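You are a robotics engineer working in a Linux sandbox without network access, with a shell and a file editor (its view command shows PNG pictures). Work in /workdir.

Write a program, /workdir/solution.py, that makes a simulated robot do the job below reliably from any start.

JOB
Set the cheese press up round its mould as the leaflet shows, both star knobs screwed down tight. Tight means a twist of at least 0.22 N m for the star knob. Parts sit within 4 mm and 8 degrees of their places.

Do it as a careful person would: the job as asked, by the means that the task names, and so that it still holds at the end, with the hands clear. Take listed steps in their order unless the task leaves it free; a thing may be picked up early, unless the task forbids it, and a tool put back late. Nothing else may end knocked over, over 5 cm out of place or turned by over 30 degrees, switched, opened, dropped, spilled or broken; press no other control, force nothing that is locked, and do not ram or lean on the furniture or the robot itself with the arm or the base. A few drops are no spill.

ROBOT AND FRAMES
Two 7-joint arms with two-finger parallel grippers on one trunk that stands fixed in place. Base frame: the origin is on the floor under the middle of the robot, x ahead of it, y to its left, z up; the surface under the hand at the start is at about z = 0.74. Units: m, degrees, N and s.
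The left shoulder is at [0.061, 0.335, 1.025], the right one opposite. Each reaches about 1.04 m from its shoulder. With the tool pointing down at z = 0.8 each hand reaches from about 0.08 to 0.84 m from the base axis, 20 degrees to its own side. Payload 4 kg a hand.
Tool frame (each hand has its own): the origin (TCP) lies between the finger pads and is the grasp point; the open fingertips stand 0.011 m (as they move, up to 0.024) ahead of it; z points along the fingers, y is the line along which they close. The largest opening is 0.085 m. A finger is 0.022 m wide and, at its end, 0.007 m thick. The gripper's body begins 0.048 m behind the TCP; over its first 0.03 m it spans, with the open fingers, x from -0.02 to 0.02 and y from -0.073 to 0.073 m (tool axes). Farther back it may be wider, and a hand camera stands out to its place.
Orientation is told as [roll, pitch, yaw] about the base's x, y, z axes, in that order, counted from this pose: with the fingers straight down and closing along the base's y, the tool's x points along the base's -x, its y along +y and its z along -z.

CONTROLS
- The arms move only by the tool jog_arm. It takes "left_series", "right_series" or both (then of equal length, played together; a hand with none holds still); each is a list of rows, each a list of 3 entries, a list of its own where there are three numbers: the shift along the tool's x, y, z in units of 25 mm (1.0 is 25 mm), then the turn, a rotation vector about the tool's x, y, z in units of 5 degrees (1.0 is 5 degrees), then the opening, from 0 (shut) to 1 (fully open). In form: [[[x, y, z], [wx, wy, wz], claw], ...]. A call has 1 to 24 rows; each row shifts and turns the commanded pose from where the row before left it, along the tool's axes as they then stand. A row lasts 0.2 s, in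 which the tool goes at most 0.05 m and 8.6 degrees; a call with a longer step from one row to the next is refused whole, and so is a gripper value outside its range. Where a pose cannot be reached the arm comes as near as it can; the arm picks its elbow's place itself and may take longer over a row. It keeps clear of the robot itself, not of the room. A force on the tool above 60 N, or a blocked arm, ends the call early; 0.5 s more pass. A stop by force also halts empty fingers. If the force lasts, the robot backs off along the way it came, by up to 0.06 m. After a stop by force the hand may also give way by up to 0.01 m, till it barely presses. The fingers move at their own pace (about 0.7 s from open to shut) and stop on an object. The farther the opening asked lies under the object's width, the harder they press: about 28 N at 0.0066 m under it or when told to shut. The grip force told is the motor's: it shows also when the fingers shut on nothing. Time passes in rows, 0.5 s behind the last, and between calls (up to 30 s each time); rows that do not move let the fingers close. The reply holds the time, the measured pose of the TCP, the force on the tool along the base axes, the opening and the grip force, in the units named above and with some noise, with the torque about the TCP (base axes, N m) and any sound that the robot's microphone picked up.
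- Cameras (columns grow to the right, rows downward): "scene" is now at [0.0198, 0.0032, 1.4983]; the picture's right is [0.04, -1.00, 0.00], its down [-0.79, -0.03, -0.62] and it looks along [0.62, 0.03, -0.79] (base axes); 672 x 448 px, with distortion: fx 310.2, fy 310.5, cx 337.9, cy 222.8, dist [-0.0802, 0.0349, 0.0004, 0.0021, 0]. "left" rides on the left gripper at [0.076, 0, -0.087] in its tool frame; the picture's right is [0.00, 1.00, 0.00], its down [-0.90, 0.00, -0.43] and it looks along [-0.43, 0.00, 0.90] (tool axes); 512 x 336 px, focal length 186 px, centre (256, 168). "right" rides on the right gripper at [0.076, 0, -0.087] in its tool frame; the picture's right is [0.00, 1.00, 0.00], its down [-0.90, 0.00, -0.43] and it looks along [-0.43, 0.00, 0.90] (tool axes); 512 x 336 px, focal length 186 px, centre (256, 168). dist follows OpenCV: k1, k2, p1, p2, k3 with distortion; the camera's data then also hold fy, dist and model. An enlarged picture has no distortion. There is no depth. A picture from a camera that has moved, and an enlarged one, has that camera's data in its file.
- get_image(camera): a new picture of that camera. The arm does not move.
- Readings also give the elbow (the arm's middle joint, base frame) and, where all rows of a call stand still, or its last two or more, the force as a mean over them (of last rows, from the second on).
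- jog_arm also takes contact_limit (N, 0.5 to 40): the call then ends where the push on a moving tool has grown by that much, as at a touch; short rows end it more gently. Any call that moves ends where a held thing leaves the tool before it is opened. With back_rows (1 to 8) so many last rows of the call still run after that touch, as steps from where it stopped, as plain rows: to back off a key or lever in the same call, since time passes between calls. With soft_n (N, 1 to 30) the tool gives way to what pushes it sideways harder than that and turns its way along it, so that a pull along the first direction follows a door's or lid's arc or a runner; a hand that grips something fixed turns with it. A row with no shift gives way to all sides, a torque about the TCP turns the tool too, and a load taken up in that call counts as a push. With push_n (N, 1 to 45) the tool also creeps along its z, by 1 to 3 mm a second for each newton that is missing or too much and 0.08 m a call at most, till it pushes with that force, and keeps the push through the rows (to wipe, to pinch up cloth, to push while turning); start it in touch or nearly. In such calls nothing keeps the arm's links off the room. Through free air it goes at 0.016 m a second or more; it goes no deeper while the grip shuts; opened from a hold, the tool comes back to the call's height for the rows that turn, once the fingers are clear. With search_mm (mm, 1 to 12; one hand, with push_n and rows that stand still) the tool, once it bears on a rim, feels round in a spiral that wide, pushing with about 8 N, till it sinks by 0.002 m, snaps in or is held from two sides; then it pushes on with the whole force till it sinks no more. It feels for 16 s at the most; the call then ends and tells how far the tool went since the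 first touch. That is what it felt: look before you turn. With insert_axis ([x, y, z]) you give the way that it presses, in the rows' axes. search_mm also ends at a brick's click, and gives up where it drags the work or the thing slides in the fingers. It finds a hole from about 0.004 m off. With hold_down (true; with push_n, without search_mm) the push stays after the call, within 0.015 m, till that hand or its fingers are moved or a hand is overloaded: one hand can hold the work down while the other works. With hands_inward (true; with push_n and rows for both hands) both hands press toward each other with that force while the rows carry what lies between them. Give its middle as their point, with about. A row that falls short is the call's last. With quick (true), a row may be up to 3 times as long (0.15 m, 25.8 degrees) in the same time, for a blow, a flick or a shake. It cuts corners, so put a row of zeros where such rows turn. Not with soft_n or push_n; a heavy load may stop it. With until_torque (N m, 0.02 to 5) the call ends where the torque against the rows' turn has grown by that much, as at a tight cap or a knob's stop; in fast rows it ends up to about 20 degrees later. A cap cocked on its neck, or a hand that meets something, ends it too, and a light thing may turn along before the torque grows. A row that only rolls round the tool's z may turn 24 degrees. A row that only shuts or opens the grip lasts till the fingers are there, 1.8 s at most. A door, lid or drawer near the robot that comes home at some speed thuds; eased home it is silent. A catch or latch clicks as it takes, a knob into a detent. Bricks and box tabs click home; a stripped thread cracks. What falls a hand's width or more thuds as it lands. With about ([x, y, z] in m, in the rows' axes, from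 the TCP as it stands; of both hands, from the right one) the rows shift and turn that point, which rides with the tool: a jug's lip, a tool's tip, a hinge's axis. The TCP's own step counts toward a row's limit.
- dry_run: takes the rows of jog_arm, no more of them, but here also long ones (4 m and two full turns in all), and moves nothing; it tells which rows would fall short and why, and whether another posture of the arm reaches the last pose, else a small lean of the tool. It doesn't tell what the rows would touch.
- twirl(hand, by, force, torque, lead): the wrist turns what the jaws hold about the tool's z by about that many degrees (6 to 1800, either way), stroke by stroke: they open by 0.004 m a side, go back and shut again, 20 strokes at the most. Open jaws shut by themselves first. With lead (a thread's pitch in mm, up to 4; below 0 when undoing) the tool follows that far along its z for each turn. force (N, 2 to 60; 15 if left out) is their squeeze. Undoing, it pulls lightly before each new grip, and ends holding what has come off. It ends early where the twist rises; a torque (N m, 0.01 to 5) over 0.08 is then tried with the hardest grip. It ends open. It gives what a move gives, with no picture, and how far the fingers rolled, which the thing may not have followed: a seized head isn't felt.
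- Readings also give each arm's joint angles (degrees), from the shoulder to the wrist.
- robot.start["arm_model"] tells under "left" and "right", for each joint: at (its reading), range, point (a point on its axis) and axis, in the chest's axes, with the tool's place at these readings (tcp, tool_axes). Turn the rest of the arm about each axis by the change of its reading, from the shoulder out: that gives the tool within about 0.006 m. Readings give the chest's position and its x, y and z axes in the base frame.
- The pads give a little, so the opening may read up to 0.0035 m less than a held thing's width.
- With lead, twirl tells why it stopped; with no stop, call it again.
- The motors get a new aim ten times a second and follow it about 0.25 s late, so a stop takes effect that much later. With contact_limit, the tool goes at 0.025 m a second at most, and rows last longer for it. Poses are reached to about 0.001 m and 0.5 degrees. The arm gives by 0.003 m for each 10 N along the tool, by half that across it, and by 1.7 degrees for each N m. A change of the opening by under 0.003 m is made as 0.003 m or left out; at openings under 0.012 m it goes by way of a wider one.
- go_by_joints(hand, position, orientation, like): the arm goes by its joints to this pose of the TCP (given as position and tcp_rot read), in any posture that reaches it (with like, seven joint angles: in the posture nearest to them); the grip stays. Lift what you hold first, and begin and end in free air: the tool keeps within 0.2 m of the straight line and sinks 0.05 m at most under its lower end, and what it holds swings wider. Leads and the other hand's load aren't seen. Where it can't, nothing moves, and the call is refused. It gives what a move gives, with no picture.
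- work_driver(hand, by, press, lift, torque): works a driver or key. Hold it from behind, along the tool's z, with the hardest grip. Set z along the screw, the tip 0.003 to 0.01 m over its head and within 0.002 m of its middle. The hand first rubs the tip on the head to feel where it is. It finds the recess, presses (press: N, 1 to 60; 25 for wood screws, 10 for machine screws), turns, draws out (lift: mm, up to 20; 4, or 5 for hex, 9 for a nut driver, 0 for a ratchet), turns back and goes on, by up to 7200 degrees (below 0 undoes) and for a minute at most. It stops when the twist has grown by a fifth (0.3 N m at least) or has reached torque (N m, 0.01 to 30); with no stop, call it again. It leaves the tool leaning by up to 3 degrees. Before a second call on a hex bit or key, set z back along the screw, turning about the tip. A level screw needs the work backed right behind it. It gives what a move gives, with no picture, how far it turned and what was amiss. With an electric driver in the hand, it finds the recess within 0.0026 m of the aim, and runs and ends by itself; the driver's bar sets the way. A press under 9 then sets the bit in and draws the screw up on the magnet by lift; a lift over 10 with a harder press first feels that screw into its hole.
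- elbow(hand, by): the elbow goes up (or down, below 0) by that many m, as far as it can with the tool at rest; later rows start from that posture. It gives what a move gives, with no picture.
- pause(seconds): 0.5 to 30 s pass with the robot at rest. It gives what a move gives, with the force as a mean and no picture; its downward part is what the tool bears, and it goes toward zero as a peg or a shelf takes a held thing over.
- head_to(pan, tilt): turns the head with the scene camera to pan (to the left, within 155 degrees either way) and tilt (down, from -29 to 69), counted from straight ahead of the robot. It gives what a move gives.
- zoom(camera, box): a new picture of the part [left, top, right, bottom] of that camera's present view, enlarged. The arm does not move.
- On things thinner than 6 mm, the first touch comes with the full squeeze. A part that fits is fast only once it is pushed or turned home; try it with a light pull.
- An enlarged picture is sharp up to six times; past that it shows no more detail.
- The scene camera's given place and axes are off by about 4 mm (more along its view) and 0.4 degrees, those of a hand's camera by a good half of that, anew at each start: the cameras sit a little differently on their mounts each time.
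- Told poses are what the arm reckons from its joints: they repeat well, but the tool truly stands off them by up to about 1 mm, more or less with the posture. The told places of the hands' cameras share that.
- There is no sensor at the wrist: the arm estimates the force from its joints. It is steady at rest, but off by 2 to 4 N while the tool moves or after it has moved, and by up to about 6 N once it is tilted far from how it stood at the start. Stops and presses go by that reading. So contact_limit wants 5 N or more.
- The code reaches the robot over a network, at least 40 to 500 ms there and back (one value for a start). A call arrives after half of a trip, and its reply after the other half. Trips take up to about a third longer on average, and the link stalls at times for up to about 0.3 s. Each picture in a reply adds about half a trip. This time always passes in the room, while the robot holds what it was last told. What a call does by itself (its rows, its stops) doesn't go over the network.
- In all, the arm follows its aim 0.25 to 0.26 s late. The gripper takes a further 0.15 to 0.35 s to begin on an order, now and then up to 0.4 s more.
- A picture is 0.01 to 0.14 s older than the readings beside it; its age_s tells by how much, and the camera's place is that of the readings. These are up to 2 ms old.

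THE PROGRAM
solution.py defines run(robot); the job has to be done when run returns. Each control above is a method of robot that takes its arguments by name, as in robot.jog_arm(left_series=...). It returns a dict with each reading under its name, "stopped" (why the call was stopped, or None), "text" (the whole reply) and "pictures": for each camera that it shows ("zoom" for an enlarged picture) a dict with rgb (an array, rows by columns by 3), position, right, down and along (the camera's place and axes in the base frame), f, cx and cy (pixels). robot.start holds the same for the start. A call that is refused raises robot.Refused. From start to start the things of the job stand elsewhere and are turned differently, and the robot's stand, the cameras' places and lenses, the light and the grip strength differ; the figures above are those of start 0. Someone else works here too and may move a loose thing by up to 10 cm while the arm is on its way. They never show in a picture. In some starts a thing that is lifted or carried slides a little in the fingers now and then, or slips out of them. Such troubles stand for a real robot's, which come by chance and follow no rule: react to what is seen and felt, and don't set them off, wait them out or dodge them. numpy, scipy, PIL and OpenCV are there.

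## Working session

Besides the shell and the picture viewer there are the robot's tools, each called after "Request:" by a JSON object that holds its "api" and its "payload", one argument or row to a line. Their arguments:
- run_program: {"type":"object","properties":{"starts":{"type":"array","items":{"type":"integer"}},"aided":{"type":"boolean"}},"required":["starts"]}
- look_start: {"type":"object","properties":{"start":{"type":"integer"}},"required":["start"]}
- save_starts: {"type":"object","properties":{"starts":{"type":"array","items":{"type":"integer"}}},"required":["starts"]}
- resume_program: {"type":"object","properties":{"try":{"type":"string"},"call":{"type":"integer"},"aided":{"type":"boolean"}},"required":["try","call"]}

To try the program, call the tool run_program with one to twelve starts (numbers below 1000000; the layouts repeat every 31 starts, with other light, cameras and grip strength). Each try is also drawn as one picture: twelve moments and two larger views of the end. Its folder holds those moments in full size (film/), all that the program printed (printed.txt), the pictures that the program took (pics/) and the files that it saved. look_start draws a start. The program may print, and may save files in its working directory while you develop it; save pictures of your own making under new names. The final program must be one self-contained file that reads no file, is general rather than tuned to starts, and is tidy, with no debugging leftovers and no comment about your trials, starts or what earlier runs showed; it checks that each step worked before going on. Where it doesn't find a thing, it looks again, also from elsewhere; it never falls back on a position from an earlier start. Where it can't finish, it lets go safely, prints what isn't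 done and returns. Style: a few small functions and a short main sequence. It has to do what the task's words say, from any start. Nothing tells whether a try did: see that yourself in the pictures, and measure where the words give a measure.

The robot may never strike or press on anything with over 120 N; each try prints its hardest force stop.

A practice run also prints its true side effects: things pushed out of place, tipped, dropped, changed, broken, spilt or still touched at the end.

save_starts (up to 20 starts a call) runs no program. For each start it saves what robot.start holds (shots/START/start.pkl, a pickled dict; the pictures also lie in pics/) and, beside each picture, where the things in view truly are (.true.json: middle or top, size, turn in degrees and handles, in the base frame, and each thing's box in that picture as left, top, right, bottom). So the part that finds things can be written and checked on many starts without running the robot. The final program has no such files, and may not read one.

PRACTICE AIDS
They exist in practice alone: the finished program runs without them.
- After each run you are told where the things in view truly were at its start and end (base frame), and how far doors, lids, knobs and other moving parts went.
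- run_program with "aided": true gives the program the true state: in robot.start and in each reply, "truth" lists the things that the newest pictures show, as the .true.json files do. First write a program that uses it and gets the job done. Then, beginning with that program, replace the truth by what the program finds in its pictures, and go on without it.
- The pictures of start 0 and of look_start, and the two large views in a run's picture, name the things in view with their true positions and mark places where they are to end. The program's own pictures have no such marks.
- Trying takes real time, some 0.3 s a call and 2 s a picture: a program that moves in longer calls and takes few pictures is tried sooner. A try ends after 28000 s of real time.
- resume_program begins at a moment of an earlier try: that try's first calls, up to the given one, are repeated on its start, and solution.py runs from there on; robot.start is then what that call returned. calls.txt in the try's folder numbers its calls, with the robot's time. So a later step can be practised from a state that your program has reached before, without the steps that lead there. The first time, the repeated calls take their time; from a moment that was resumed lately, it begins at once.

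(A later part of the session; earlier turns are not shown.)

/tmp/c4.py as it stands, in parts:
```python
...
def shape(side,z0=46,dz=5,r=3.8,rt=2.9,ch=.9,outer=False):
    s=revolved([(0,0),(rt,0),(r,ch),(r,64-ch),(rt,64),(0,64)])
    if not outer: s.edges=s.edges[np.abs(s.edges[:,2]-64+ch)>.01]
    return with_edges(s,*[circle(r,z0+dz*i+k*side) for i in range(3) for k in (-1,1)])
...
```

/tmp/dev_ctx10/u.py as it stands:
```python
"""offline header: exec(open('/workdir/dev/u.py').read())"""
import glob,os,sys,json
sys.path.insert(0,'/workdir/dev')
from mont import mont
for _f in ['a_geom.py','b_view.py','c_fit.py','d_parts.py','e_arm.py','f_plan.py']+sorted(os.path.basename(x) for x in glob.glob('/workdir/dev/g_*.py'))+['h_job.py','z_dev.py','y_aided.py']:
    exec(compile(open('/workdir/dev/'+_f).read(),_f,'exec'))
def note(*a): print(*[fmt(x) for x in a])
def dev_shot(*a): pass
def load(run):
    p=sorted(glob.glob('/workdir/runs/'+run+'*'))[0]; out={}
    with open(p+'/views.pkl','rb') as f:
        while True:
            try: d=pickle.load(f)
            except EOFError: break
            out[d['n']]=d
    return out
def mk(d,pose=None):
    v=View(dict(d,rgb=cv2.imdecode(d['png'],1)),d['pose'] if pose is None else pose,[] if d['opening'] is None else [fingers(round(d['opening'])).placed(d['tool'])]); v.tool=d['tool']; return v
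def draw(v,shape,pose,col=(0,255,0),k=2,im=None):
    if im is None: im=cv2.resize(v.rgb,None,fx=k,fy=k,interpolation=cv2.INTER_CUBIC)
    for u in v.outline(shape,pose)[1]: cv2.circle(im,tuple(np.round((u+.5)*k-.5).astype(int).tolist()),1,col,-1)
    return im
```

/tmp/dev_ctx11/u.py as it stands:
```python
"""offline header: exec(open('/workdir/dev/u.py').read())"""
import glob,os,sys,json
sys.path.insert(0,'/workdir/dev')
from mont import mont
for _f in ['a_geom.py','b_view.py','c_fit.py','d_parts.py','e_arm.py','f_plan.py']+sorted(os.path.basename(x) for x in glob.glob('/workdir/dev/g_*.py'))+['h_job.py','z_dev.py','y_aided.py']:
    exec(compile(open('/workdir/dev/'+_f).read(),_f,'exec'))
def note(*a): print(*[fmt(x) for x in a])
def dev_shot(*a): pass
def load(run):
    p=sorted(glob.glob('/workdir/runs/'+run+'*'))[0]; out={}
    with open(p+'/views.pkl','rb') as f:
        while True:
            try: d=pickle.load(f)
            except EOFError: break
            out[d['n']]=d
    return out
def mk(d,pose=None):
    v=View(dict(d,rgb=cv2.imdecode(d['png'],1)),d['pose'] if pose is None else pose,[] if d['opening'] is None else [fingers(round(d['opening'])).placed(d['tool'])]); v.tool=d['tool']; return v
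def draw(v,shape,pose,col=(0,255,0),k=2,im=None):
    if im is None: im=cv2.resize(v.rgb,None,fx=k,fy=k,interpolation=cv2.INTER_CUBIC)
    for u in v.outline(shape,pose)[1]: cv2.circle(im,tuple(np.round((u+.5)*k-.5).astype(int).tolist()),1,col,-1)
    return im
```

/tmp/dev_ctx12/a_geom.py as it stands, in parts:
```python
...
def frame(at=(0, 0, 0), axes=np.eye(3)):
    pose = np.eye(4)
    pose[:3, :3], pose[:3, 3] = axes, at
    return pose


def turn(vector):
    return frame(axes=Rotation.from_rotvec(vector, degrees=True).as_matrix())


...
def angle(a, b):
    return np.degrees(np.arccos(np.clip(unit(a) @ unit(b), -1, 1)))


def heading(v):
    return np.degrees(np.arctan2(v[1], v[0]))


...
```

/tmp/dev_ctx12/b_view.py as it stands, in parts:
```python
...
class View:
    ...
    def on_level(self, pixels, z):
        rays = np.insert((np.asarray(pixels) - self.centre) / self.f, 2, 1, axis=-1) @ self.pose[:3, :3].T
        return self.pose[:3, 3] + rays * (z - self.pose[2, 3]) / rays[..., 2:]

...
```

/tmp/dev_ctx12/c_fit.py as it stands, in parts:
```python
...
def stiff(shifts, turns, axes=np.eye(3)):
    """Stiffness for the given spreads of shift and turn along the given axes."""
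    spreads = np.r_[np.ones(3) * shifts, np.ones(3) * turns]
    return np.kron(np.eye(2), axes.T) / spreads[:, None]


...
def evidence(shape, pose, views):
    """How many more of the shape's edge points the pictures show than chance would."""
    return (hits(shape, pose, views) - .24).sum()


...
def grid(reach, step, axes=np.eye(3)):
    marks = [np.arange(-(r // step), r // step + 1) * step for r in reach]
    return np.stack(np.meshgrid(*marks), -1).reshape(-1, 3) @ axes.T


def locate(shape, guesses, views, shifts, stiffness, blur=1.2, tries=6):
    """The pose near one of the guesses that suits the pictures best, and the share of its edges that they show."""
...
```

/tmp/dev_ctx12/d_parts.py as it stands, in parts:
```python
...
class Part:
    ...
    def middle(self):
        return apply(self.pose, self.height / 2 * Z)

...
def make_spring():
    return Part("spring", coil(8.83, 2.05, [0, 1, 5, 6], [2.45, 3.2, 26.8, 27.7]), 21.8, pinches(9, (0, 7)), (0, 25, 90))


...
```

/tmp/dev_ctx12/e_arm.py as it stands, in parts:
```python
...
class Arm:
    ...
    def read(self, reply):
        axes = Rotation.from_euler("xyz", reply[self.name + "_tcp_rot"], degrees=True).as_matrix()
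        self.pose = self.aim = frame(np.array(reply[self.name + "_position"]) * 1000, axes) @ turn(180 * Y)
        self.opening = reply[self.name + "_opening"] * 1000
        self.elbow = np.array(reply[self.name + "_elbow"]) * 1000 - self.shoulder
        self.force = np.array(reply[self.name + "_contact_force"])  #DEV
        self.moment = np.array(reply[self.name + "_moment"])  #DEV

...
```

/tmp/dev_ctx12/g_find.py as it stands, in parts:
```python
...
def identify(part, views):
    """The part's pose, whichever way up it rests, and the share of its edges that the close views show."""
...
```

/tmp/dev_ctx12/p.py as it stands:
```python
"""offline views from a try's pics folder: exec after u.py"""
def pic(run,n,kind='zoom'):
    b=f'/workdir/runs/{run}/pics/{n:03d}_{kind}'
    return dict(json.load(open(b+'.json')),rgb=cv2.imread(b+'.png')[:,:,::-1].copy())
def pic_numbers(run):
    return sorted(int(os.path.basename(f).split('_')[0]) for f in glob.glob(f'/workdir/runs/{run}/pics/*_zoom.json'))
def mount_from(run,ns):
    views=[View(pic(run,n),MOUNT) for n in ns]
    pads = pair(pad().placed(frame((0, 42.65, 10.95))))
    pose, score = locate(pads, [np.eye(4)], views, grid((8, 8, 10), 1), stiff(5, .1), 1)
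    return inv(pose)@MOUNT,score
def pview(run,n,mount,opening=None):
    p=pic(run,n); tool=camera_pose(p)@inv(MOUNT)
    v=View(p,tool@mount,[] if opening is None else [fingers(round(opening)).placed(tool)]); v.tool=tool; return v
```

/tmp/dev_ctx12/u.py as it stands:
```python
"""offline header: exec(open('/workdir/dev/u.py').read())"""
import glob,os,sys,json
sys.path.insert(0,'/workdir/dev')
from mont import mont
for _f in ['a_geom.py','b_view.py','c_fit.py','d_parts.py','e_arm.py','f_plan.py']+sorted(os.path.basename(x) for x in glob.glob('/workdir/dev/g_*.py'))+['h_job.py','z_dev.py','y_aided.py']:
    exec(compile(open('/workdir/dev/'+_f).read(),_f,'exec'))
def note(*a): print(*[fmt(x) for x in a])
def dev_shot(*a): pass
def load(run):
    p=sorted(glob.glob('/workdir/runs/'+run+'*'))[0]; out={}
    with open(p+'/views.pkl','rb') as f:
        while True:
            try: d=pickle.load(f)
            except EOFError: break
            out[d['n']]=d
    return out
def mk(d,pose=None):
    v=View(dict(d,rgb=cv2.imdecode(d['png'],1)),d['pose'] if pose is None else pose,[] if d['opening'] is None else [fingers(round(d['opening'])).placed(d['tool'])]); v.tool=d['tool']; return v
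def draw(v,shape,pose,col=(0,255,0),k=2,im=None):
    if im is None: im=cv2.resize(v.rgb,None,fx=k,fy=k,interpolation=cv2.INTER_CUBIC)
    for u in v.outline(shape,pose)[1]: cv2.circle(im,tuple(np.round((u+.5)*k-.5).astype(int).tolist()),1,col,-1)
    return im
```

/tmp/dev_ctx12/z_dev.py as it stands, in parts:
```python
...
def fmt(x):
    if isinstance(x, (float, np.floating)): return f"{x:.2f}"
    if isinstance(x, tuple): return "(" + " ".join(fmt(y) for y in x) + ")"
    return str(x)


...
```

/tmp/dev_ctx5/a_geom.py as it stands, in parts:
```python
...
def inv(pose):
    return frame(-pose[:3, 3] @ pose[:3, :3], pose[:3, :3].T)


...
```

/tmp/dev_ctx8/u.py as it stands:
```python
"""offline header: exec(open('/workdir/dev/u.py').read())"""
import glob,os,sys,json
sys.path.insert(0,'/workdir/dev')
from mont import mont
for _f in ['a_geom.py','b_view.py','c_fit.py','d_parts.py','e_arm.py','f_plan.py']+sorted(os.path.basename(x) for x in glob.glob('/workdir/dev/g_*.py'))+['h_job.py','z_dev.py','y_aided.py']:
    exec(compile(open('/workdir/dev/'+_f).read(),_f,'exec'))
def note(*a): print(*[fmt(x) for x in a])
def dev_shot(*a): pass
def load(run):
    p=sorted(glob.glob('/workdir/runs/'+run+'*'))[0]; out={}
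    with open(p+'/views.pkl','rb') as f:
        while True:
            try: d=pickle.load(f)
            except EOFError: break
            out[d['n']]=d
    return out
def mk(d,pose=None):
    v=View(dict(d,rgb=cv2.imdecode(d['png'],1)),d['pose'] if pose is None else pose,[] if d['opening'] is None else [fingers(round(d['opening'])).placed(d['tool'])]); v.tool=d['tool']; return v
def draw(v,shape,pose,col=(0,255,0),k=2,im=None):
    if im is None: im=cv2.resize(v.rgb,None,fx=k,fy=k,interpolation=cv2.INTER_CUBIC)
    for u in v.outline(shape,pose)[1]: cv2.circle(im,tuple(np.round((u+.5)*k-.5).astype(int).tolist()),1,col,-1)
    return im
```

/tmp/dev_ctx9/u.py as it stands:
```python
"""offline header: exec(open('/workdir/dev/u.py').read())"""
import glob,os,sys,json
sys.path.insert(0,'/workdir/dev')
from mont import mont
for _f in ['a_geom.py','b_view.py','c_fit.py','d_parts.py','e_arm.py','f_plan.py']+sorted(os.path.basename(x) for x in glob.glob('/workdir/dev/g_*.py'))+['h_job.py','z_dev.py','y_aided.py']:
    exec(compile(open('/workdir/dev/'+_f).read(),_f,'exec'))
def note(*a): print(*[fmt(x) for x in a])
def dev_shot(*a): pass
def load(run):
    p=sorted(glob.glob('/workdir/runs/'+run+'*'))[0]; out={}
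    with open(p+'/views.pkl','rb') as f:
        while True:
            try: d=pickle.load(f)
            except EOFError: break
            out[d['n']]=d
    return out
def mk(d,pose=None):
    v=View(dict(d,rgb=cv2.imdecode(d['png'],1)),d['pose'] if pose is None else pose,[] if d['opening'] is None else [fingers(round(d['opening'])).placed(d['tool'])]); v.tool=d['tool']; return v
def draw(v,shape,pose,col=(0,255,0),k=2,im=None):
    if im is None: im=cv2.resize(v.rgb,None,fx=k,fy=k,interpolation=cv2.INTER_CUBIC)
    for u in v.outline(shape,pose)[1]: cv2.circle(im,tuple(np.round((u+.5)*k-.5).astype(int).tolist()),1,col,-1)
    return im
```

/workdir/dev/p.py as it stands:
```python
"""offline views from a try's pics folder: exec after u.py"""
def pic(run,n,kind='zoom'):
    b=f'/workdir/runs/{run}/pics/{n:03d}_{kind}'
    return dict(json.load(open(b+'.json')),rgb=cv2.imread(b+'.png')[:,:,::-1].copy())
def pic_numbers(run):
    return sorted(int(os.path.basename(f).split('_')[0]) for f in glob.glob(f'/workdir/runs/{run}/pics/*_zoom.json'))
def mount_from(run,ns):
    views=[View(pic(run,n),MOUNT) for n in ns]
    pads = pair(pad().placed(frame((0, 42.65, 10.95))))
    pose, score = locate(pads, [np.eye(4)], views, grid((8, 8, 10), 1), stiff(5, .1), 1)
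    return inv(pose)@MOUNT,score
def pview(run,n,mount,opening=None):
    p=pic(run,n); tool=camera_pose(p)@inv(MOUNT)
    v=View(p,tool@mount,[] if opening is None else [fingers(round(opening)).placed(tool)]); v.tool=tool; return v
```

```bash
cd /workdir/runs; for d in 03[12467]_*; do [ -f $d/log.txt ] && grep -B12 " felt " $d/log.txt | grep -E "held|lowered|felt" | sed -E "s/^\[([0-9]+) r[0-9]+ c[0-9]+\] +/$d \1 /; s/\[\(.*//" | cut -c1-200; done; echo; for d in 03[167]_*; do awk -v d=$d '/ held /{p=$5" "$6} / lowered /{ s=$0; sub(/.*lowered \[/,"",s); split(s,a," "); if (a[3]>3) print d, p, a[1], a[2], a[3] }' $d/log.txt; done
```

```text
031_start128 346 lowered [ 0.08 -0.04 23.12 -0.03 -0.07  0.18] [-0.1  1.1  0.9] [0.9 1.  2.3] [-0.03  0.56  0.16]
031_start128 349 held pusher block steady 
031_start128 359 lowered [ 0.14 -0.57 23.62  0.12 -0.02 -0.27] [1.1 0.5 0.2] [-0.5  2.1  2.5] [-0.23  0.25 -0.11]
031_start128 364 STOP left jog_arm stopped in row 2 (left hand): it sank and bears again, or is held from two sides; the commanded [668.7  48.7 851.9] [1.1 1.6 1.7]
031_start128 364 felt [-1.36  0.83 -0.38  0.2  -0.31 -0.17] [1.1 1.6 1.7] [0.02 0.37 0.06]
031_start129 938 held dark bar steady 
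031_start129 950 lowered [ 0.58  0.46  4.73  0.12 -0.17 -0.03] [-3.1  0.9  1. ] [-1.   1.5  2. ] [ 0.06  0.   -0.09]
031_start129 967 felt [-0.02 -0.64  3.73 -0.41 -1.06  0.88] [1.1 5.  6. ] [ 0.07  0.04 -0.29]
031_start130 529 held pale bar steady 
031_start130 542 lowered [ 0.55 -0.07 36.06  0.04  0.21 -0.03] [-0.5  1.2 -0.2] [0.5 2.  0.9] [-0.21  0.07 -0.02]
031_start130 548 STOP right jog_arm stopped in row 2 (right hand): it sank and bears again, or is held from two sides; the commande [686.8 -51.6 874.9] [-1.3  0.3  0.4]
031_start130 548 felt [ 0.75  1.43  0.16  0.04  0.21 -0.53] [-1.3  0.3  0.4] [-0.11 -0.2  -0.09]
031_start131 628 held spring cup steady 
031_start131 639 lowered [-0.09 -0.1  11.61 -0.09 -0.13  0.11] [-0.7  1.4  0.7] [0.6 2.7 0.7] [-0.19  0.02 -0.06]
031_start131 649 STOP right jog_arm stopped in row 2 (right hand): it sank and bears again, or is held from two sides; the commande [584.1 -84.5 883. ] [-0.7 -0.4  2.2]
031_start131 649 felt [-0.59 -1.5  -5.29  0.66 -0.6  -0.03] [-0.7 -0.4  2.2] [-0.34  0.12 -0.02]
031_start133 525 held pale bar steady 
031_start133 536 lowered [-0.1  -0.54 72.18  0.08  0.16  0.04] [ 0.2 -2.4  0.3] [ 0.2 -2.1 -0.3] [0.19 0.15 0.01]
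031_start133 539 held pale bar steady 
031_start133 551 lowered [ 0.39  0.48 37.39 -0.16 -0.14 -0.15] [-1.3 -1.4 -1.3] [ 0.2 -1.5  0. ] [ 0.12  0.07 -0.01]
031_start133 557 STOP left jog_arm stopped in row 2 (left hand): it sank and bears again, or is held from two sides; the commanded [646.9 115.9 874.2] [-0.6 -1.9  2.2]
031_start133 557 felt [-0.41  0.68  0.09 -1.02 -0.84  0.23] [-0.6 -1.9  2.2] [ 0.15 -0.11 -0.07]
031_start135 498 held pale bar steady 
031_start135 512 lowered [ 0.66 -0.45 36.15 -0.15 -0.   -0.12] [ 0.1 -1.4  1. ] [-0.1 -2.1  1.2] [ 0.06 -0.03 -0.17]
031_start135 520 STOP left jog_arm stopped in row 2 (left hand): it sank and bears again, or is held from two sides; the commanded [733.9 115.5 875.7] [ 0.7 -1.   3. ]
031_start135 520 felt [-0.64 -1.95  0.55  2.85 -0.37  0.02] [ 0.7 -1.   3. ] [ 0.18 -0.11 -0.17]
031_start135 674 held spring cup steady 
031_start135 687 lowered [ 0.11 -0.67 21.63 -0.    0.09  0.13] [ 0.2 -2.6  1.2] [-0.1 -2.8  1.3] [-0.27 -0.15  0.15]
031_start135 706 felt [-1.29 -3.97 -6.77  0.81  0.03 -1.16] [-2.4  1.1  5.1] [ 0.19 -0.09  0.27]
032_start155 485 held pale bar steady 
032_start155 497 lowered [ 0.53 -0.76 29.36  0.32 -0.11 -0.31] [1.5 1.4 0.6] [ 0.5 -2.2 -1.2] [ 0.12 -0.14 -0.08]
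032_start155 502 STOP left jog_arm stopped in row 2 (left hand): it sank and bears again, or is held from two sides; the commanded [635.7  -7.5 876.2] [-1.1  0.8  1.1]
032_start155 502 felt [ 0.53 -0.76  1.76 -1.08  0.96 -0.26] [-1.1  0.8  1.1] [-0.04 -0.03 -0.05]
032_start157 498 held pale bar steady 
032_start157 511 lowered [-0.1   0.05 36.27  0.06 -0.13  0.11] [-0.8  0.6  0. ] [-0.8  1.   0.9] [-0.18 -0.13  0.07]
032_start157 527 STOP right jog_arm stopped in row 2 (right hand): it sank and bears again, or is held from two sides; the commande [619.1 -32.5 876. ] [0.1 1.3 1. ]
032_start157 527 felt [ 0.6  -0.85 -0.63  0.37  0.06 -0.69] [0.1 1.3 1. ] [-0.36  0.    0.03]
032_start157 783 held spring cup steady 
032_start157 794 lowered [-0.02  0.09 27.34  0.24  0.27  0.12] [-0.9 -0.5 -0.6] [-0.9  0.4 -0.8] [ 0.09 -0.36  0.03]
032_start157 806 STOP right jog_arm stopped in row 2 (right hand): it sank and bears again, or is held from two sides; the commande [ 615.5 -112.6  882.1] [-1.5  0.8  1. ]
032_start157 806 felt [ 0.28 -0.61 -5.76 -0.38  0.38 -1.37] [-1.5  0.8  1. ] [-0.08 -0.28 -0.02]
032_start161 596 held spring cup steady 
032_start161 608 lowered [-0.07  0.48 22.03  0.09 -0.2   0.01] [-1.3  1.7  1.5] [-1.9  0.7  0.7] [ 0.01 -0.17  0.  ]
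032_start161 628 felt [-1.67  7.18 -6.57 -0.87 -1.06 -1.84] [0.6 3.4 5.7] [-0.43 -0.24 -0.2 ]
032_start161 700 held spring cup steady 
032_start161 710 lowered [ 0.06 -0.3  54.85  0.27  0.22 -0.02] [-1.6 -0.6 -0.1] [-1.7 -0.4  0.2] [ 0.04 -0.22 -0.05]
032_start161 714 held spring cup SLID 
032_start161 722 lowered [-0.18  0.73 58.46 -0.34 -0.39 -0.14] [-2.4 -0.1  1.5] [-2.9 -0.9  2.9] [0.29 0.18 0.29]
032_start161 732 STOP right jog_arm stopped in row 2 (right hand): it sank and bears again, or is held from two sides; the commande [686.6 -81.  880.9] [-1.7  0.4  3.2]
032_start161 732 felt [-3.68  2.33 -2.94 -0.24 -0.46 -0.08] [-1.7  0.4  3.2] [ 0.06  0.28 -0.03]
032_start163 531 held pale bar steady 
032_start163 542 lowered [ 0.17  0.42 35.76 -0.15 -0.01 -0.04] [ 0.8 -1.4  0.7] [-1.1 -0.9  0.1] [-0.18 -0.11  0.12]
032_start163 547 STOP left jog_arm stopped in row 2 (left hand): it sank and bears again, or is held from two sides; the commanded [627.9  31.7 872.6] [ 0.3 -1.7 -0.5]
032_start163 547 felt [ 1.47 -0.48 -0.04  0.24  0.1   0.07] [ 0.3 -1.7 -0.5] [0.01 0.16 0.2 ]
032_start166 960 held pale bar steady 
032_start166 970 lowered [ 0.19  0.19 36.51 -0.21  0.19  0.02] [-1.6 -0.3 -0.7] [-1.7 -2.5  0.3] [ 0.07 -0.48 -0.13]
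032_start166 979 STOP left jog_arm stopped in row 2 (left hand): it sank and bears again, or is held from two sides; the commanded [734.9  97.1 879.9] [-2.3 -0.1  0. ]
032_start166 979 felt [-1.41 -1.51  1.41  2.88 -1.01  0.47] [-2.3 -0.1  0. ] [-0.07 -0.71  0.06]
032_start166 1033 held spring cup steady 
032_start166 1042 lowered [-0.   -0.63 57.95 -0.03  0.08 -0.23] [-1.2 -1.9 -0.2] [-1.3 -1.2  0. ] [-0.02 -0.52  0.01]
032_start166 1044 held spring cup steady 
032_start166 1053 lowered [ 0.24  0.33 57.39  0.2  -0.15  0.33] [-0.9 -1.   0.2] [-1.3 -0.4  0.7] [ 0.26 -0.28 -0.29]
032_start166 1060 STOP left jog_arm stopped in row 2 (left hand): it sank and bears again, or is held from two sides; the commanded [730.9 178.8 883. ] [-1.2 -1.6  2. ]
032_start166 1060 felt [-1.56  1.53 -4.91 -1.11 -0.68  0.12] [-1.2 -1.6  2. ] [ 0.13 -0.54  0.1 ]
032_start166 1544 held pin SLID 
032_start166 1553 lowered [ 0.2   0.79  7.45  0.59 -0.34  0.2 ] [-1.3 -1.4 -1.7] [-1.6 -1.3 -0.5] [ 0.2  -0.48 -0.1 ]
032_start166 1556 held pin steady 
032_start166 1565 lowered [-0.04  0.06  7.54 -0.15  0.12  0.23] [-0.1 -2.  -1.1] [-0.2 -2.1  0. ] [ 0.17 -0.22  0.07]
032_start166 1582 felt [-0.94  2.16  7.04 -0.57 -0.17 -0.09] [-1.5 -5.7  7.1] [ 0.03 -0.48  0.17]
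032_start166 1586 held pin ANY 
032_start166 1596 lowered [ 0.23  0.2   6.89  0.04 -0.03  0.04] [-0.6 -2.4  1. ] [-1.7 -1.5  2.8] [-0.03 -0.23  0.01]
032_start166 1613 felt [-0.37 -1.8   6.49  0.37 -0.84 -0.67] [ 3.  -1.6  4.2] [ 0.47 -0.65  0.05]
032_start166 1795 held dark bar steady 
032_start166 1805 lowered [ 0.27  0.54 23.21 -0.1  -0.01 -0.  ] [-0.5 -0.4  0.4] [-1.   0.1  1.2] [ 0.36 -0.34 -0.12]
032_start166 1808 held dark bar steady 
032_start166 1817 lowered [-0.45 -0.57 23.8   0.14 -0.2  -0.26] [-0.9  0.7 -0.5] [-0.7  0.2  1.1] [-0.14 -0.31 -0.2 ]
032_start166 1822 STOP left jog_arm stopped in row 2 (left hand): it sank and bears again, or is held from two sides; the commanded [731.7 109.8 922.7] [-1.1  0.4  1.9]
032_start166 1822 felt [-0.85  0.53  0.7   0.34 -0.03 -0.27] [-1.1  0.4  1.9] [-0.23 -0.42 -0.24]
036_start12 390 held pale bar steady 
036_start12 400 lowered [-0.08  0.03 58.81 -0.11 -0.18  0.25] [0.5 0.7 1.6] [-0.7 -0.9 -3.5] [-0.01 -0.2  -0.03]
036_start12 411 STOP left jog_arm stopped in row 2 (left hand): it sank and bears again, or is held from two sides; the commanded [581.4 -15.6 873. ] [-0.3  1.5  2.4]
036_start12 411 felt [-0.68 -1.57  0.11 -0.11 -0.28  0.25] [-0.3  1.5  2.4] [-0.09 -0.39  0.13]
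036_start13 400 held pale bar steady 
036_start13 411 lowered [ 0.72  0.37 35.99  0.18 -0.12 -0.29] [-1.9  0.   0.5] [-3.1 -0.4 -0.8] [ 0.19 -0.43 -0.18]
036_start13 421 STOP right jog_arm stopped in row 2 (right hand): it sank and bears again, or is held from two sides; the commande [ 737.6 -134.3  874.6] [-2.8 -0.7 -0.9]
036_start13 421 felt [-1.28  1.47 -0.01 -0.02 -0.22  0.27] [-2.8 -0.7 -0.9] [ 0.15 -0.4  -0.3 ]
036_start14 360 held pale bar steady 
036_start14 371 lowered [-0.35  0.17 36.99 -0.08  0.03 -0.23] [-0.8 -1.5  0.7] [ 0.7 -1.2  0.4] [ 0.32 -0.01  0.1 ]
036_start14 378 STOP left jog_arm stopped in row 2 (left hand): it sank and bears again, or is held from two sides; the commanded [655.8  66.8 875.4] [-1.1 -1.4  0.7]
036_start14 378 felt [ 0.65  1.67  1.39  0.43  0.31 -0.59] [-1.1 -1.4  0.7] [ 0.16 -0.09  0.07]
036_start14 551 held spring cup steady 
036_start14 560 lowered [ 0.33 -0.52 57.42 -0.06 -0.05  0.18] [ 0.1 -2.6  0.2] [ 0.3 -2.9  0.1] [0.38 0.09 0.21]
036_start14 563 held spring cup steady 
036_start14 571 lowered [-0.17 -0.82 56.53 -0.13 -0.05 -0.32] [ 0.7 -2.8  0.8] [-0.7 -3.3 -0.2] [ 0.57 -0.04  0.15]
036_start14 580 STOP right jog_arm stopped in row 2 (right hand): it sank and bears again, or is held from two sides; the commande [653.7 -23.3 883. ] [ 0.2 -2.7  1.6]
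036_start14 580 felt [ 0.23 -1.12 -4.67  0.08  0.22 -0.11] [ 0.2 -2.7  1.6] [0.22 0.   0.15]
036_start21 773 lowered [ 0.01 -0.39 12.56  0.11  0.02 -0.01] [-0.2 -0.2 -0.1] [-0.2 -0.3  1.1] [0.14 0.05 0.19]
036_start21 776 held pin steady 
036_start21 784 lowered [ 0.2   0.1  12.46 -0.25 -0.   -0.1 ] [-0.3 -0.9  1.3] [-0.4 -0.5  2.6] [0.32 0.17 0.02]
036_start21 787 STOP right jog_arm stopped in row 2 (right hand): it sank and bears again, or is held from two sides; the commande [730.6 -10.3 918.6] [ 0.3 -0.3  2.2]
036_start21 787 felt [ 1.    0.5   1.56  0.12 -0.31  0.05] [ 0.3 -0.3  2.2] [ 0.1  -0.01  0.19]
036_start22 433 held spring cup steady 
036_start22 442 lowered [ 0.6   0.28 21.4  -0.22 -0.13 -0.07] [0.7 1.  0.1] [-1.2  1.8 -1.4] [-0.29 -0.09 -0.09]
036_start22 463 felt [-4.2   0.78 -6.7   0.3  -0.86  1.44] [4.8 5.1 6. ] [-0.22 -0.06 -0.02]
036_start23 463 held pale bar steady 
036_start23 474 lowered [-0.04 -0.26 35.87  0.21 -0.26 -0.12] [0.2 0.3 2.9] [-0.4  1.1  1.1] [-0.01 -0.1   0.15]
036_start23 485 STOP left jog_arm stopped in row 2 (left hand): it sank and bears again, or is held from two sides; the commanded [683.2  91.6 874. ] [1.7 0.5 1.1]
036_start23 485 felt [-1.14  0.04  0.37  0.01 -1.04  0.24] [1.7 0.5 1.1] [ 0.06 -0.32  0.23]
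036_start23 927 lowered [-0.44  0.2  10.42  0.26 -0.1  -0.01] [-1.3 -0.7 -0.2] [-0.9 -1.3  0.5] [ 0.14 -0.17 -0.23]
036_start23 930 held pin steady 
036_start23 938 lowered [ 0.03 -0.23 10.12 -0.17  0.2   0.05] [-1.2 -1.5 -0.9] [ 0.3 -1.2 -1.1] [0.19 0.09 0.18]
036_start23 957 felt [-0.27  2.17 -0.88 -0.57 -0.05 -1.33] [-2.3 -5.9  6.9] [0.32 0.02 0.02]
037_start188 351 held pale bar steady 
037_start188 360 lowered [-0.16  0.   35.37  0.27 -0.32  0.03] [-1.5  0.4 -1.3] [0.8 1.6 1.6] [-0.18 -0.1   0.09]
037_start188 365 STOP right jog_arm stopped in row 2 (right hand): it sank and bears again, or is held from two sides; the commande [618.2 -31.5 872.4] [-1.2 -0.2  2.2]
037_start188 365 felt [ 0.94  0.8  -0.23  1.48 -0.06  0.43] [-1.2 -0.2  2.2] [ 0.09 -0.55  0.14]
037_start189 645 held spring steady 
037_start189 656 lowered [-0.07  0.08 10.42 -0.26  0.02  0.09] [ 1.9  2.9 -3.3] [1.2 0.5 1.5] [-0.23 -0.1   0.23]
037_start189 676 felt [-0.57 -2.32 -6.28  1.54  0.11 -0.44] [4.5 4.5 4.2] [ 0.15 -0.13 -0.15]
037_start190 333 held pale bar steady 
037_start190 343 lowered [ 0.14  0.01 36.06 -0.02  0.03 -0.26] [-1.2 -1.1 -0.3] [-1.5 -1.6  0.5] [-0.12 -0.23  0.06]
037_start190 351 STOP left jog_arm stopped in row 2 (left hand): it sank and bears again, or is held from two sides; the commanded [679.   58.1 876.1] [ 0.4 -0.9  0.3]
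037_start190 351 felt [ 0.14 -1.39  1.06  2.18 -0.18  0.71] [ 0.4 -0.9  0.3] [-0.04 -0.04 -0.09]
037_start190 400 held spring cup SLID 
037_start190 410 lowered [-0.15 -0.67 12.64 -0.17 -0.21  0.32] [ 0.1 -0.6 -0.3] [ 2.2 -0.8  0.1] [ 0.11 -0.04 -0.1 ]
037_start190 420 STOP left jog_arm stopped in row 2 (left hand): it sank and bears again, or is held from two sides; the commanded [678.  144.3 882.8] [ 0.5 -0.9  0.8]
037_start190 420 felt [ 0.85  0.13 -6.96 -0.01  0.73 -0.7 ] [ 0.5 -0.9  0.8] [ 0.02 -0.19 -0.05]
037_start193 372 held pale bar steady 
037_start193 383 lowered [ 0.09 -0.27 29.33  0.39 -0.03  0.06] [1.2 0.4 0.5] [0.4 0.5 2.5] [-0.15 -0.05 -0.08]
037_start193 389 STOP left jog_arm stopped in row 2 (left hand): it sank and bears again, or is held from two sides; the commanded [584.  -10.3 873.4] [0.8 1.7 1.9]
037_start193 389 felt [ 0.49  0.23  1.23 -2.91  0.17  0.06] [0.8 1.7 1.9] [-0.22  0.11 -0.01]
037_start193 812 held dark bar steady 
037_start193 821 lowered [0.7  0.42 9.39 0.02 0.06 0.18] [ 1.9  0.5 -2.6] [ 2.6  2.4 -1.9] [-0.32  0.13  0.03]
037_start193 841 felt [ 1.9   0.32 -0.21  0.22 -0.04  0.18] [-1.   3.7  6.5] [-0.3   0.36 -0.18]
037_start195 373 held pale bar steady 
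037_start195 384 lowered [-0.19  0.18 37.5   0.03  0.1  -0.34] [-0.4  1.6  1.4] [-1.6  3.3  4. ] [-0.19 -0.27  0.03]
037_start195 393 STOP left jog_arm stopped in row 2 (left hand): it sank and bears again, or is held from two sides; the commanded [649.4 114.4 876.7] [-2.6  1.7  2.1]
037_start195 393 felt [ 0.61  1.88 -1.6  -2.38  0.12  0.01] [-2.6  1.7  2.1] [-0.25 -0.22 -0.01]
037_start197 666 held spring cup steady 
037_start197 677 lowered [-0.31 -0.13 22.13 -0.23 -0.19 -0.03] [ 1.  -0.7  0.9] [ 0.2 -3.1  2.4] [-0.08  0.13 -0.05]
037_start197 681 STOP right jog_arm stopped in row 2 (right hand): it sank and bears again, or is held from two sides; the commande [732.7   1.6 884.5] [-0.2 -0.2  0.8]
037_start197 681 felt [-0.81 -1.13 -4.07  0.81 -0.55  0.02] [-0.2 -0.2  0.8] [ 0.    0.06 -0.06]

031_start126 spring steady 0.84 0.04 52.98
031_start128 pusher block 0.08 -0.04 23.12
031_start128 pusher block 0.14 -0.57 23.62
031_start129 dark bar 0.58 0.46 4.73
031_start130 pale bar 0.55 -0.07 36.06
031_start131 spring cup -0.09 -0.1 11.61
031_start133 follower steady 0.73 1.2 20.3
031_start133 pale bar -0.1 -0.54 72.18
031_start133 pale bar 0.39 0.48 37.39
031_start135 pale bar 0.66 -0.45 36.15
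031_start135 spring cup 0.11 -0.67 21.63
036_start12 pale bar -0.08 0.03 58.81
036_start13 pale bar 0.72 0.37 35.99
036_start14 pale bar -0.35 0.17 36.99
036_start14 spring cup 0.33 -0.52 57.42
036_start14 spring cup -0.17 -0.82 56.53
036_start14 pin steady 0.68 0.07 3.09
036_start21 pin SLID 0.01 -0.39 12.56
036_start21 pin steady 0.2 0.1 12.46
036_start22 spring cup 0.6 0.28 21.4
036_start23 pale bar -0.04 -0.26 35.87
036_start23 pin steady -0.44 0.2 10.42
036_start23 pin steady 0.03 -0.23 10.12
037_start188 pale bar -0.16 0. 35.37
037_start189 spring steady -0.07 0.08 10.42
037_start190 pale bar 0.14 0.01 36.06
037_start190 spring cup -0.15 -0.67 12.64
037_start193 pale bar 0.09 -0.27 29.33
037_start193 dark bar 0.7 0.42 9.39
037_start195 pale bar -0.19 0.18 37.5
037_start197 spring cup -0.31 -0.13 22.13
```

```bash
cd /workdir/runs; for d in 03[167]_*; do grep -E " plan (dark|pale) bar" $d/log.txt | sed -E "s/^\[([0-9]+) r[0-9]+ c[0-9]+\] +/$d /" ; done | awk '{print}' | cut -c1-120 | grep dark; python3 /tmp/k238.py
```

```text
031_start124 plan dark bar 1.97 (right 18.13 12.00 83.35 -90.12)
031_start125 plan dark bar 1.19 (right 3.50 0.00 89.22 97.12)
031_start126 plan dark bar 6.38 (left 35.16 22.00 -86.05 80.80)
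031_start127 plan dark bar 1.84 (right 12.00 12.00 94.88 -89.33)
031_start128 plan dark bar 2.62 (left 22.00 22.00 89.54 84.41)
031_start129 plan dark bar 9.50 (left 33.00 33.00 90.37 87.68)
031_start130 plan dark bar inf None
031_start130 plan dark bar 4.55 (right 22.00 22.00 -86.28 -92.77)
031_start131 plan dark bar 1.65 (right 0.00 0.00 110.03 91.00)
031_start132 plan dark bar 9.38 (right 33.00 33.00 94.25 -88.18)
031_start133 plan dark bar 6.74 (right 33.03 22.00 85.92 -88.35)
031_start134 plan dark bar 0.03 (right 0.00 0.00 89.82 95.49)
031_start135 plan dark bar 6.18 (right 33.00 33.00 94.74 74.93)
036_start12 plan dark bar 0.00 (right 0.00 0.00 90.04 89.86)
036_start13 plan dark bar 5.31 (right 30.52 33.00 88.94 -90.85)
036_start14 plan dark bar 5.56 (right 30.31 22.00 82.86 -91.38)
036_start15 plan dark bar 0.00 (right 0.00 0.00 89.99 89.97)
036_start16 plan dark bar inf None
036_start16 plan dark bar 1.95 (right 0.00 0.00 85.83 88.38)
036_start17 plan dark bar 1.21 (right 12.00 12.00 88.37 91.81)
036_start18 plan dark bar 0.00 (right 0.00 0.00 89.09 89.08)
036_start19 plan dark bar 1.42 (left 12.00 12.00 89.88 90.35)
036_start20 plan dark bar 4.12 (right 30.48 33.00 61.78 -90.92)
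036_start21 plan dark bar 8.26 (right 45.00 45.00 -83.95 -90.18)
036_start22 plan dark bar 0.00 (right 0.00 0.00 90.69 91.51)
036_start23 plan dark bar 1.43 (left 12.00 12.00 -89.91 -89.80)
037_start186 plan dark bar 2.06 (right 17.86 12.00 83.36 -90.24)
037_start187 plan dark bar 1.25 (right 3.45 0.00 89.39 95.12)
037_start188 plan dark bar 4.29 (left 26.07 12.00 -88.72 87.89)
037_start189 plan dark bar 1.84 (right 12.00 12.00 94.77 -89.30)
037_start190 plan dark bar 2.00 (left 22.00 22.00 -90.67 -90.43)
037_start191 plan dark bar 6.45 (left 33.00 33.00 90.01 90.08)
037_start192 plan dark bar inf None
037_start192 plan dark bar 5.46 (right 33.00 33.00 -92.67 -93.29)
037_start193 plan dark bar 1.66 (right 0.00 0.00 -70.09 89.91)
037_start194 plan dark bar 7.94 (right 22.00 22.00 94.31 -88.37)
037_start195 plan dark bar 8.10 (left 31.67 12.00 -86.04 94.01)
037_start196 plan dark bar 0.07 (right 0.00 0.00 90.06 89.69)
037_start197 plan dark bar 6.73 (left 33.00 33.00 94.50 90.10)
037_start197 plan dark bar 8.01 (left 33.00 33.00 -87.28 90.00)
0.9189442537313343 0.9066253149055039
base (388, 392) 0.21863867273512214 [738.07 -10.04 750.  ] 86.70676120677675
  ends [(0, 0.6, 132), (180, 0.53, 72)]
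pin 0.5994622085252206 [-5.48 -0.54  0.28] 0.2381814693458355 [-5.52 -0.8   0.28]
pale 0.18644385684613052 [-0.04 -0.54  0.1   0.83 -0.35  0.27]
(405, 406, 407) tool [697.65 -19.39 972.91] [ 0.    0.71 -0.7 ] bar 0.71 [697.66 -10.36 946.56] pitch 0.41857197482791264 90.00805003715732 hold [12.41 -0.05 24.94]
(413, 414, 415) tool [698.75 -19.15 971.48] [ 0.    0.71 -0.71] bar 0.73 [698.89  -9.94 945.02] pitch 2.713497487692621 89.87269975545341 hold [12.19 -0.11 25.22]
```

```bash
cd /workdir/runs; python3 - <<'E'
import pickle,numpy as np,glob,re
R=pickle.load(open('/tmp/sp.pkl','rb'))
for tag in ('see spring','see spring cup'):
    A=np.array([r[3:] for r in R if r[1]==tag]); print(tag,len(A))
    for j,n in enumerate('score evid lat z tilt score evid lat z tilt'.split()): print('  ',('free','seat')[j//5],n,np.percentile(A[:,j],[0,5,25,50,75,95,100]).round(2))
rows=[]
for f in sorted(glob.glob('03[1267]_*/log.txt')):
    L=open(f).read().split('\n')
    for a,b in zip(L,L[1:]):
        if ' ends ' in a and ' inspect ' in b:
            ends=eval(a.split('ends ')[1]); best=max(ends,key=lambda e:e[2])
            m=re.search(r'inspect ([a-z ]+) (0\.\d+) (\d)',b)
            rows.append((m[1],float(m[2]),int(m[3]),best[2],best[0],f[:12]))
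for name in sorted({r[0] for r in rows}):
    rr=[r for r in rows if r[0]==name]; ok=[r for r in rr if r[1]>=.29]
    print(name,len(rr),'low evid among accepted',sorted((r[3],r[1],r[2],r[4],r[5]) for r in ok)[:4])
    print('     rejected',sorted(((r[1],r[3]) for r in rr if r[1]<.29),reverse=True)[:6])
E
```

```text
see spring 49
   free score [0.4  0.41 0.45 0.47 0.5  0.54 0.57]
   free evid [29.41 39.16 45.13 51.22 57.73 66.56 73.85]
   free lat [0.12 0.46 0.89 1.3  2.38 3.46 4.22]
   free z [-8.66 -5.28 -2.83 -0.37  1.48  2.53  3.63]
   free tilt [ 0.05  0.22  0.98  1.48  2.65  3.75 24.24]
   seat score [0.38 0.4  0.43 0.45 0.48 0.55 0.57]
   seat evid [30.76 34.28 40.06 47.61 53.3  67.75 78.07]
   seat lat [0.17 0.2  0.83 1.22 1.74 2.45 3.  ]
   seat z [-5.55 -5.29 -3.22 -0.66  0.67  2.    2.33]
   seat tilt [0.01 0.07 0.24 0.39 4.9  5.21 5.49]
see spring cup 48
   free score [0.22 0.23 0.25 0.28 0.31 0.33 0.34]
   free evid [-2.51 -1.29  1.99  6.23  9.87 13.   16.66]
   free lat [ 0.13  1.4   2.61  3.58  4.16  5.65 13.95]
   free z [-18.12 -17.75 -16.71 -15.44 -13.83  -8.11   7.35]
   free tilt [ 0.51  0.67  3.04  6.44 24.06 31.13 32.15]
   seat score [0.09 0.13 0.16 0.17 0.19 0.21 0.24]
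   seat evid [-27.34 -18.99 -13.97 -12.1   -8.74  -4.55  -0.54]
   seat lat [0.99 1.6  2.24 3.02 3.3  3.57 3.61]
   seat z [-8.68 -8.61 -7.94 -7.51 -7.19 -6.44 -6.35]
   seat tilt [0.05 4.79 4.92 5.01 5.1  5.22 5.25]
dark bar 88 low evid among accepted [(92, 0.53, 2, 1, '032_start164'), (99, 0.54, 2, 3, '036_start14/'), (110, 0.58, 2, 3, '036_start23/'), (113, 0.56, 2, 2, '032_start166')]
     rejected []
follower 102 low evid among accepted [(106, 0.4, 2, 1, '037_start190'), (109, 0.41, 2, 0, '031_start128'), (109, 0.41, 2, 1, '036_start14/'), (110, 0.41, 2, 1, '032_start165')]
     rejected [(0.16, -65), (0.15, -64), (0.15, -68), (0.15, -70), (0.15, -74), (0.14, -74)]
knob 189 low evid among accepted [(52, 0.34, 3, 179, '032_start161'), (96, 0.39, 3, 180, '031_start129'), (101, 0.45, 2, 0, '037_start192'), (124, 0.5, 2, 1, '032_start161')]
     rejected [(0.04, -89)]
mould 115 low evid among accepted [(99, 0.41, 2, 1, '037_start196'), (103, 0.43, 2, 1, '032_start166'), (105, 0.43, 2, 0, '031_start135'), (122, 0.46, 2, 1, '036_start23/')]
     rejected [(0.19, -32), (0.18, -23), (0.18, -47), (0.17, -24), (0.17, -51), (0.17, -60)]
pale bar 93 low evid among accepted [(29, 0.31, 2, 1, '032_start165'), (44, 0.37, 2, 26, '032_start165'), (83, 0.43, 2, 15, '032_start165'), (117, 0.62, 2, 1, '031_start133')]
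     rejected [(0.28, 15), (0.26, 14), (0.24, -1), (0.19, -23)]
pin 90 low evid among accepted [(93, 0.54, 2, 2, '036_start14/'), (98, 0.54, 2, 1, '032_start166'), (99, 0.5, 2, 0, '036_start17/'), (100, 0.55, 2, 2, '036_start23/')]
     rejected []
pusher block 89 low evid among accepted [(59, 0.43, 2, 0, '036_start21/'), (68, 0.45, 2, 1, '031_start132'), (72, 0.47, 2, 0, '037_start195'), (74, 0.47, 2, 1, '036_start12/')]
     rejected []
spring 186 low evid among accepted [(11, 0.35, 4, 19, '032_start155'), (31, 0.41, 2, 1, '031_start133'), (33, 0.31, 4, 91, '032_start155'), (36, 0.41, 2, 3, '037_start196')]
     rejected [(0.26, 1), (0.22, -6), (0.2, -11), (0.19, -1), (0.19, -8), (0.06, -53)]
spring cup 174 low evid among accepted [(41, 0.32, 4, 37, '032_start164'), (84, 0.4, 2, 0, '032_start166'), (107, 0.5, 2, 6, '036_start22/'), (118, 0.58, 2, 6, '037_start190')]
     rejected [(0.23, -9), (0.01, -65)]
tray 112 low evid among accepted [(19, 0.32, 4, 12, '032_start162'), (252, 0.48, 2, 1, '032_start166'), (252, 0.48, 2, 12, '032_start155'), (262, 0.49, 2, 1, '036_start21/')]
     rejected [(0.13, -76), (0.07, -172), (0.06, -134), (0.06, -166), (0.06, -176), (0.0, -2)]
```

```bash
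cd /workdir/dev; cat > /tmp/k30b.py <<'E'
exec(open('/workdir/dev/u.py').read()); exec(open('/workdir/dev/p.py').read())
def note(*a): pass
from multiprocessing import Pool
R='038_start30'; ns=pic_numbers(R)
mr,s2=mount_from(R,ns[2:4])
def second(k,pose,vs):
    mid=frame(15.05*Z)
    gs=[pose@mid@turn(t)@turn(s*Z)@inv(mid) for t in (0*X,9*X,-9*X,9*Y,-9*Y) for s in range(0,360,45)]
    return locate(k.shape,gs,vs,grid((4,4,8),.8,pose[:3,:3]),stiff(10,(10,10,5)),.8,10)
def one(group):
    out=[]
    vs=[pview(R,n,mr,35 if group[0]<400 else 46) for n in group]
    c=np.mean([v.on_level(np.array(v.rgb.shape[1::-1])/2,761) for v in vs],0)
    for start in (frame(c-15*Z),frame(c-15*Z+(4,-3,0))@turn(17*Z),frame(c-15*Z+(-3,2,2))@turn(-11*Z)):
        k=make_spring(); k.pose=start; t=time.time()
        pose,score=identify(k,vs); k.pose=pose; t1=time.time()-t
        a=(round(score,2),round(angle(pose[:3,2],Z)),round(heading(pose[:3,2]))%180,k.middle.round(1).tolist(),round(evidence(k.shape,pose,vs)),round(t1,1))
        t=time.time(); pose,score=second(k,pose,vs); k.pose=pose
        out.append(f"{group} {fmt(a)} -> {fmt((score,round(angle(pose[:3,2],Z)),round(heading(pose[:3,2]))%180,k.middle.round(1).tolist(),round(evidence(k.shape,pose,vs)),time.time()-t))}")
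    return out
with Pool(4) as P:
    for o in P.map(one,[(341,344),(341,344,349),(515,518),(515,518,522)]): print('\n'.join(o))
E
nproc; OMP_NUM_THREADS=1 python3 /tmp/k30b.py
```

```text
2
(341, 344) (0.34 90 87 [629.7, -271.2, 757.9] 34 7.30) -> (0.36 89 85 [630.7, -270.5, 761.3] 39 2.93)
(341, 344) (0.39 88 82 [630.4, -270.9, 761.8] 51 7.90) -> (0.38 88 82 [630.4, -271.0, 761.8] 44 3.06)
(341, 344) (0.40 91 82 [630.6, -271.0, 761.6] 51 7.50) -> (0.41 91 82 [630.6, -271.0, 761.6] 54 2.63)
(341, 344, 349) (0.38 89 83 [630.0, -273.5, 761.6] 64 11.60) -> (0.40 89 82 [629.9, -273.4, 761.5] 78 4.42)
(341, 344, 349) (0.39 88 82 [630.2, -271.8, 761.5] 73 11.20) -> (0.39 88 83 [630.2, -271.8, 761.4] 71 3.84)
(341, 344, 349) (0.39 90 83 [630.1, -273.9, 761.2] 72 5.50) -> (0.39 90 83 [630.1, -273.9, 761.2] 72 2.05)
(515, 518) (0.32 91 86 [629.9, -274.0, 757.7] 25 7.00) -> (0.44 91 83 [630.2, -274.1, 761.1] 64 2.73)
(515, 518) (0.40 90 82 [630.3, -273.5, 761.3] 55 7.40) -> (0.42 89 82 [630.2, -273.6, 761.5] 59 2.77)
(515, 518) (0.42 90 83 [630.7, -271.3, 762.3] 59 7.30) -> (0.41 90 83 [630.6, -271.3, 761.2] 57 2.83)
(515, 518, 522) (0.35 89 85 [629.9, -274.4, 761.8] 54 11.00) -> (0.40 90 82 [630.2, -273.6, 761.4] 78 4.05)
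(515, 518, 522) (0.39 91 82 [630.1, -273.6, 760.6] 73 10.80) -> (0.40 91 82 [630.1, -273.6, 760.8] 79 3.97)
(515, 518, 522) (0.38 90 83 [630.4, -271.4, 761.2] 67 5.70) -> (0.41 91 82 [630.5, -271.3, 761.6] 78 1.90)
```

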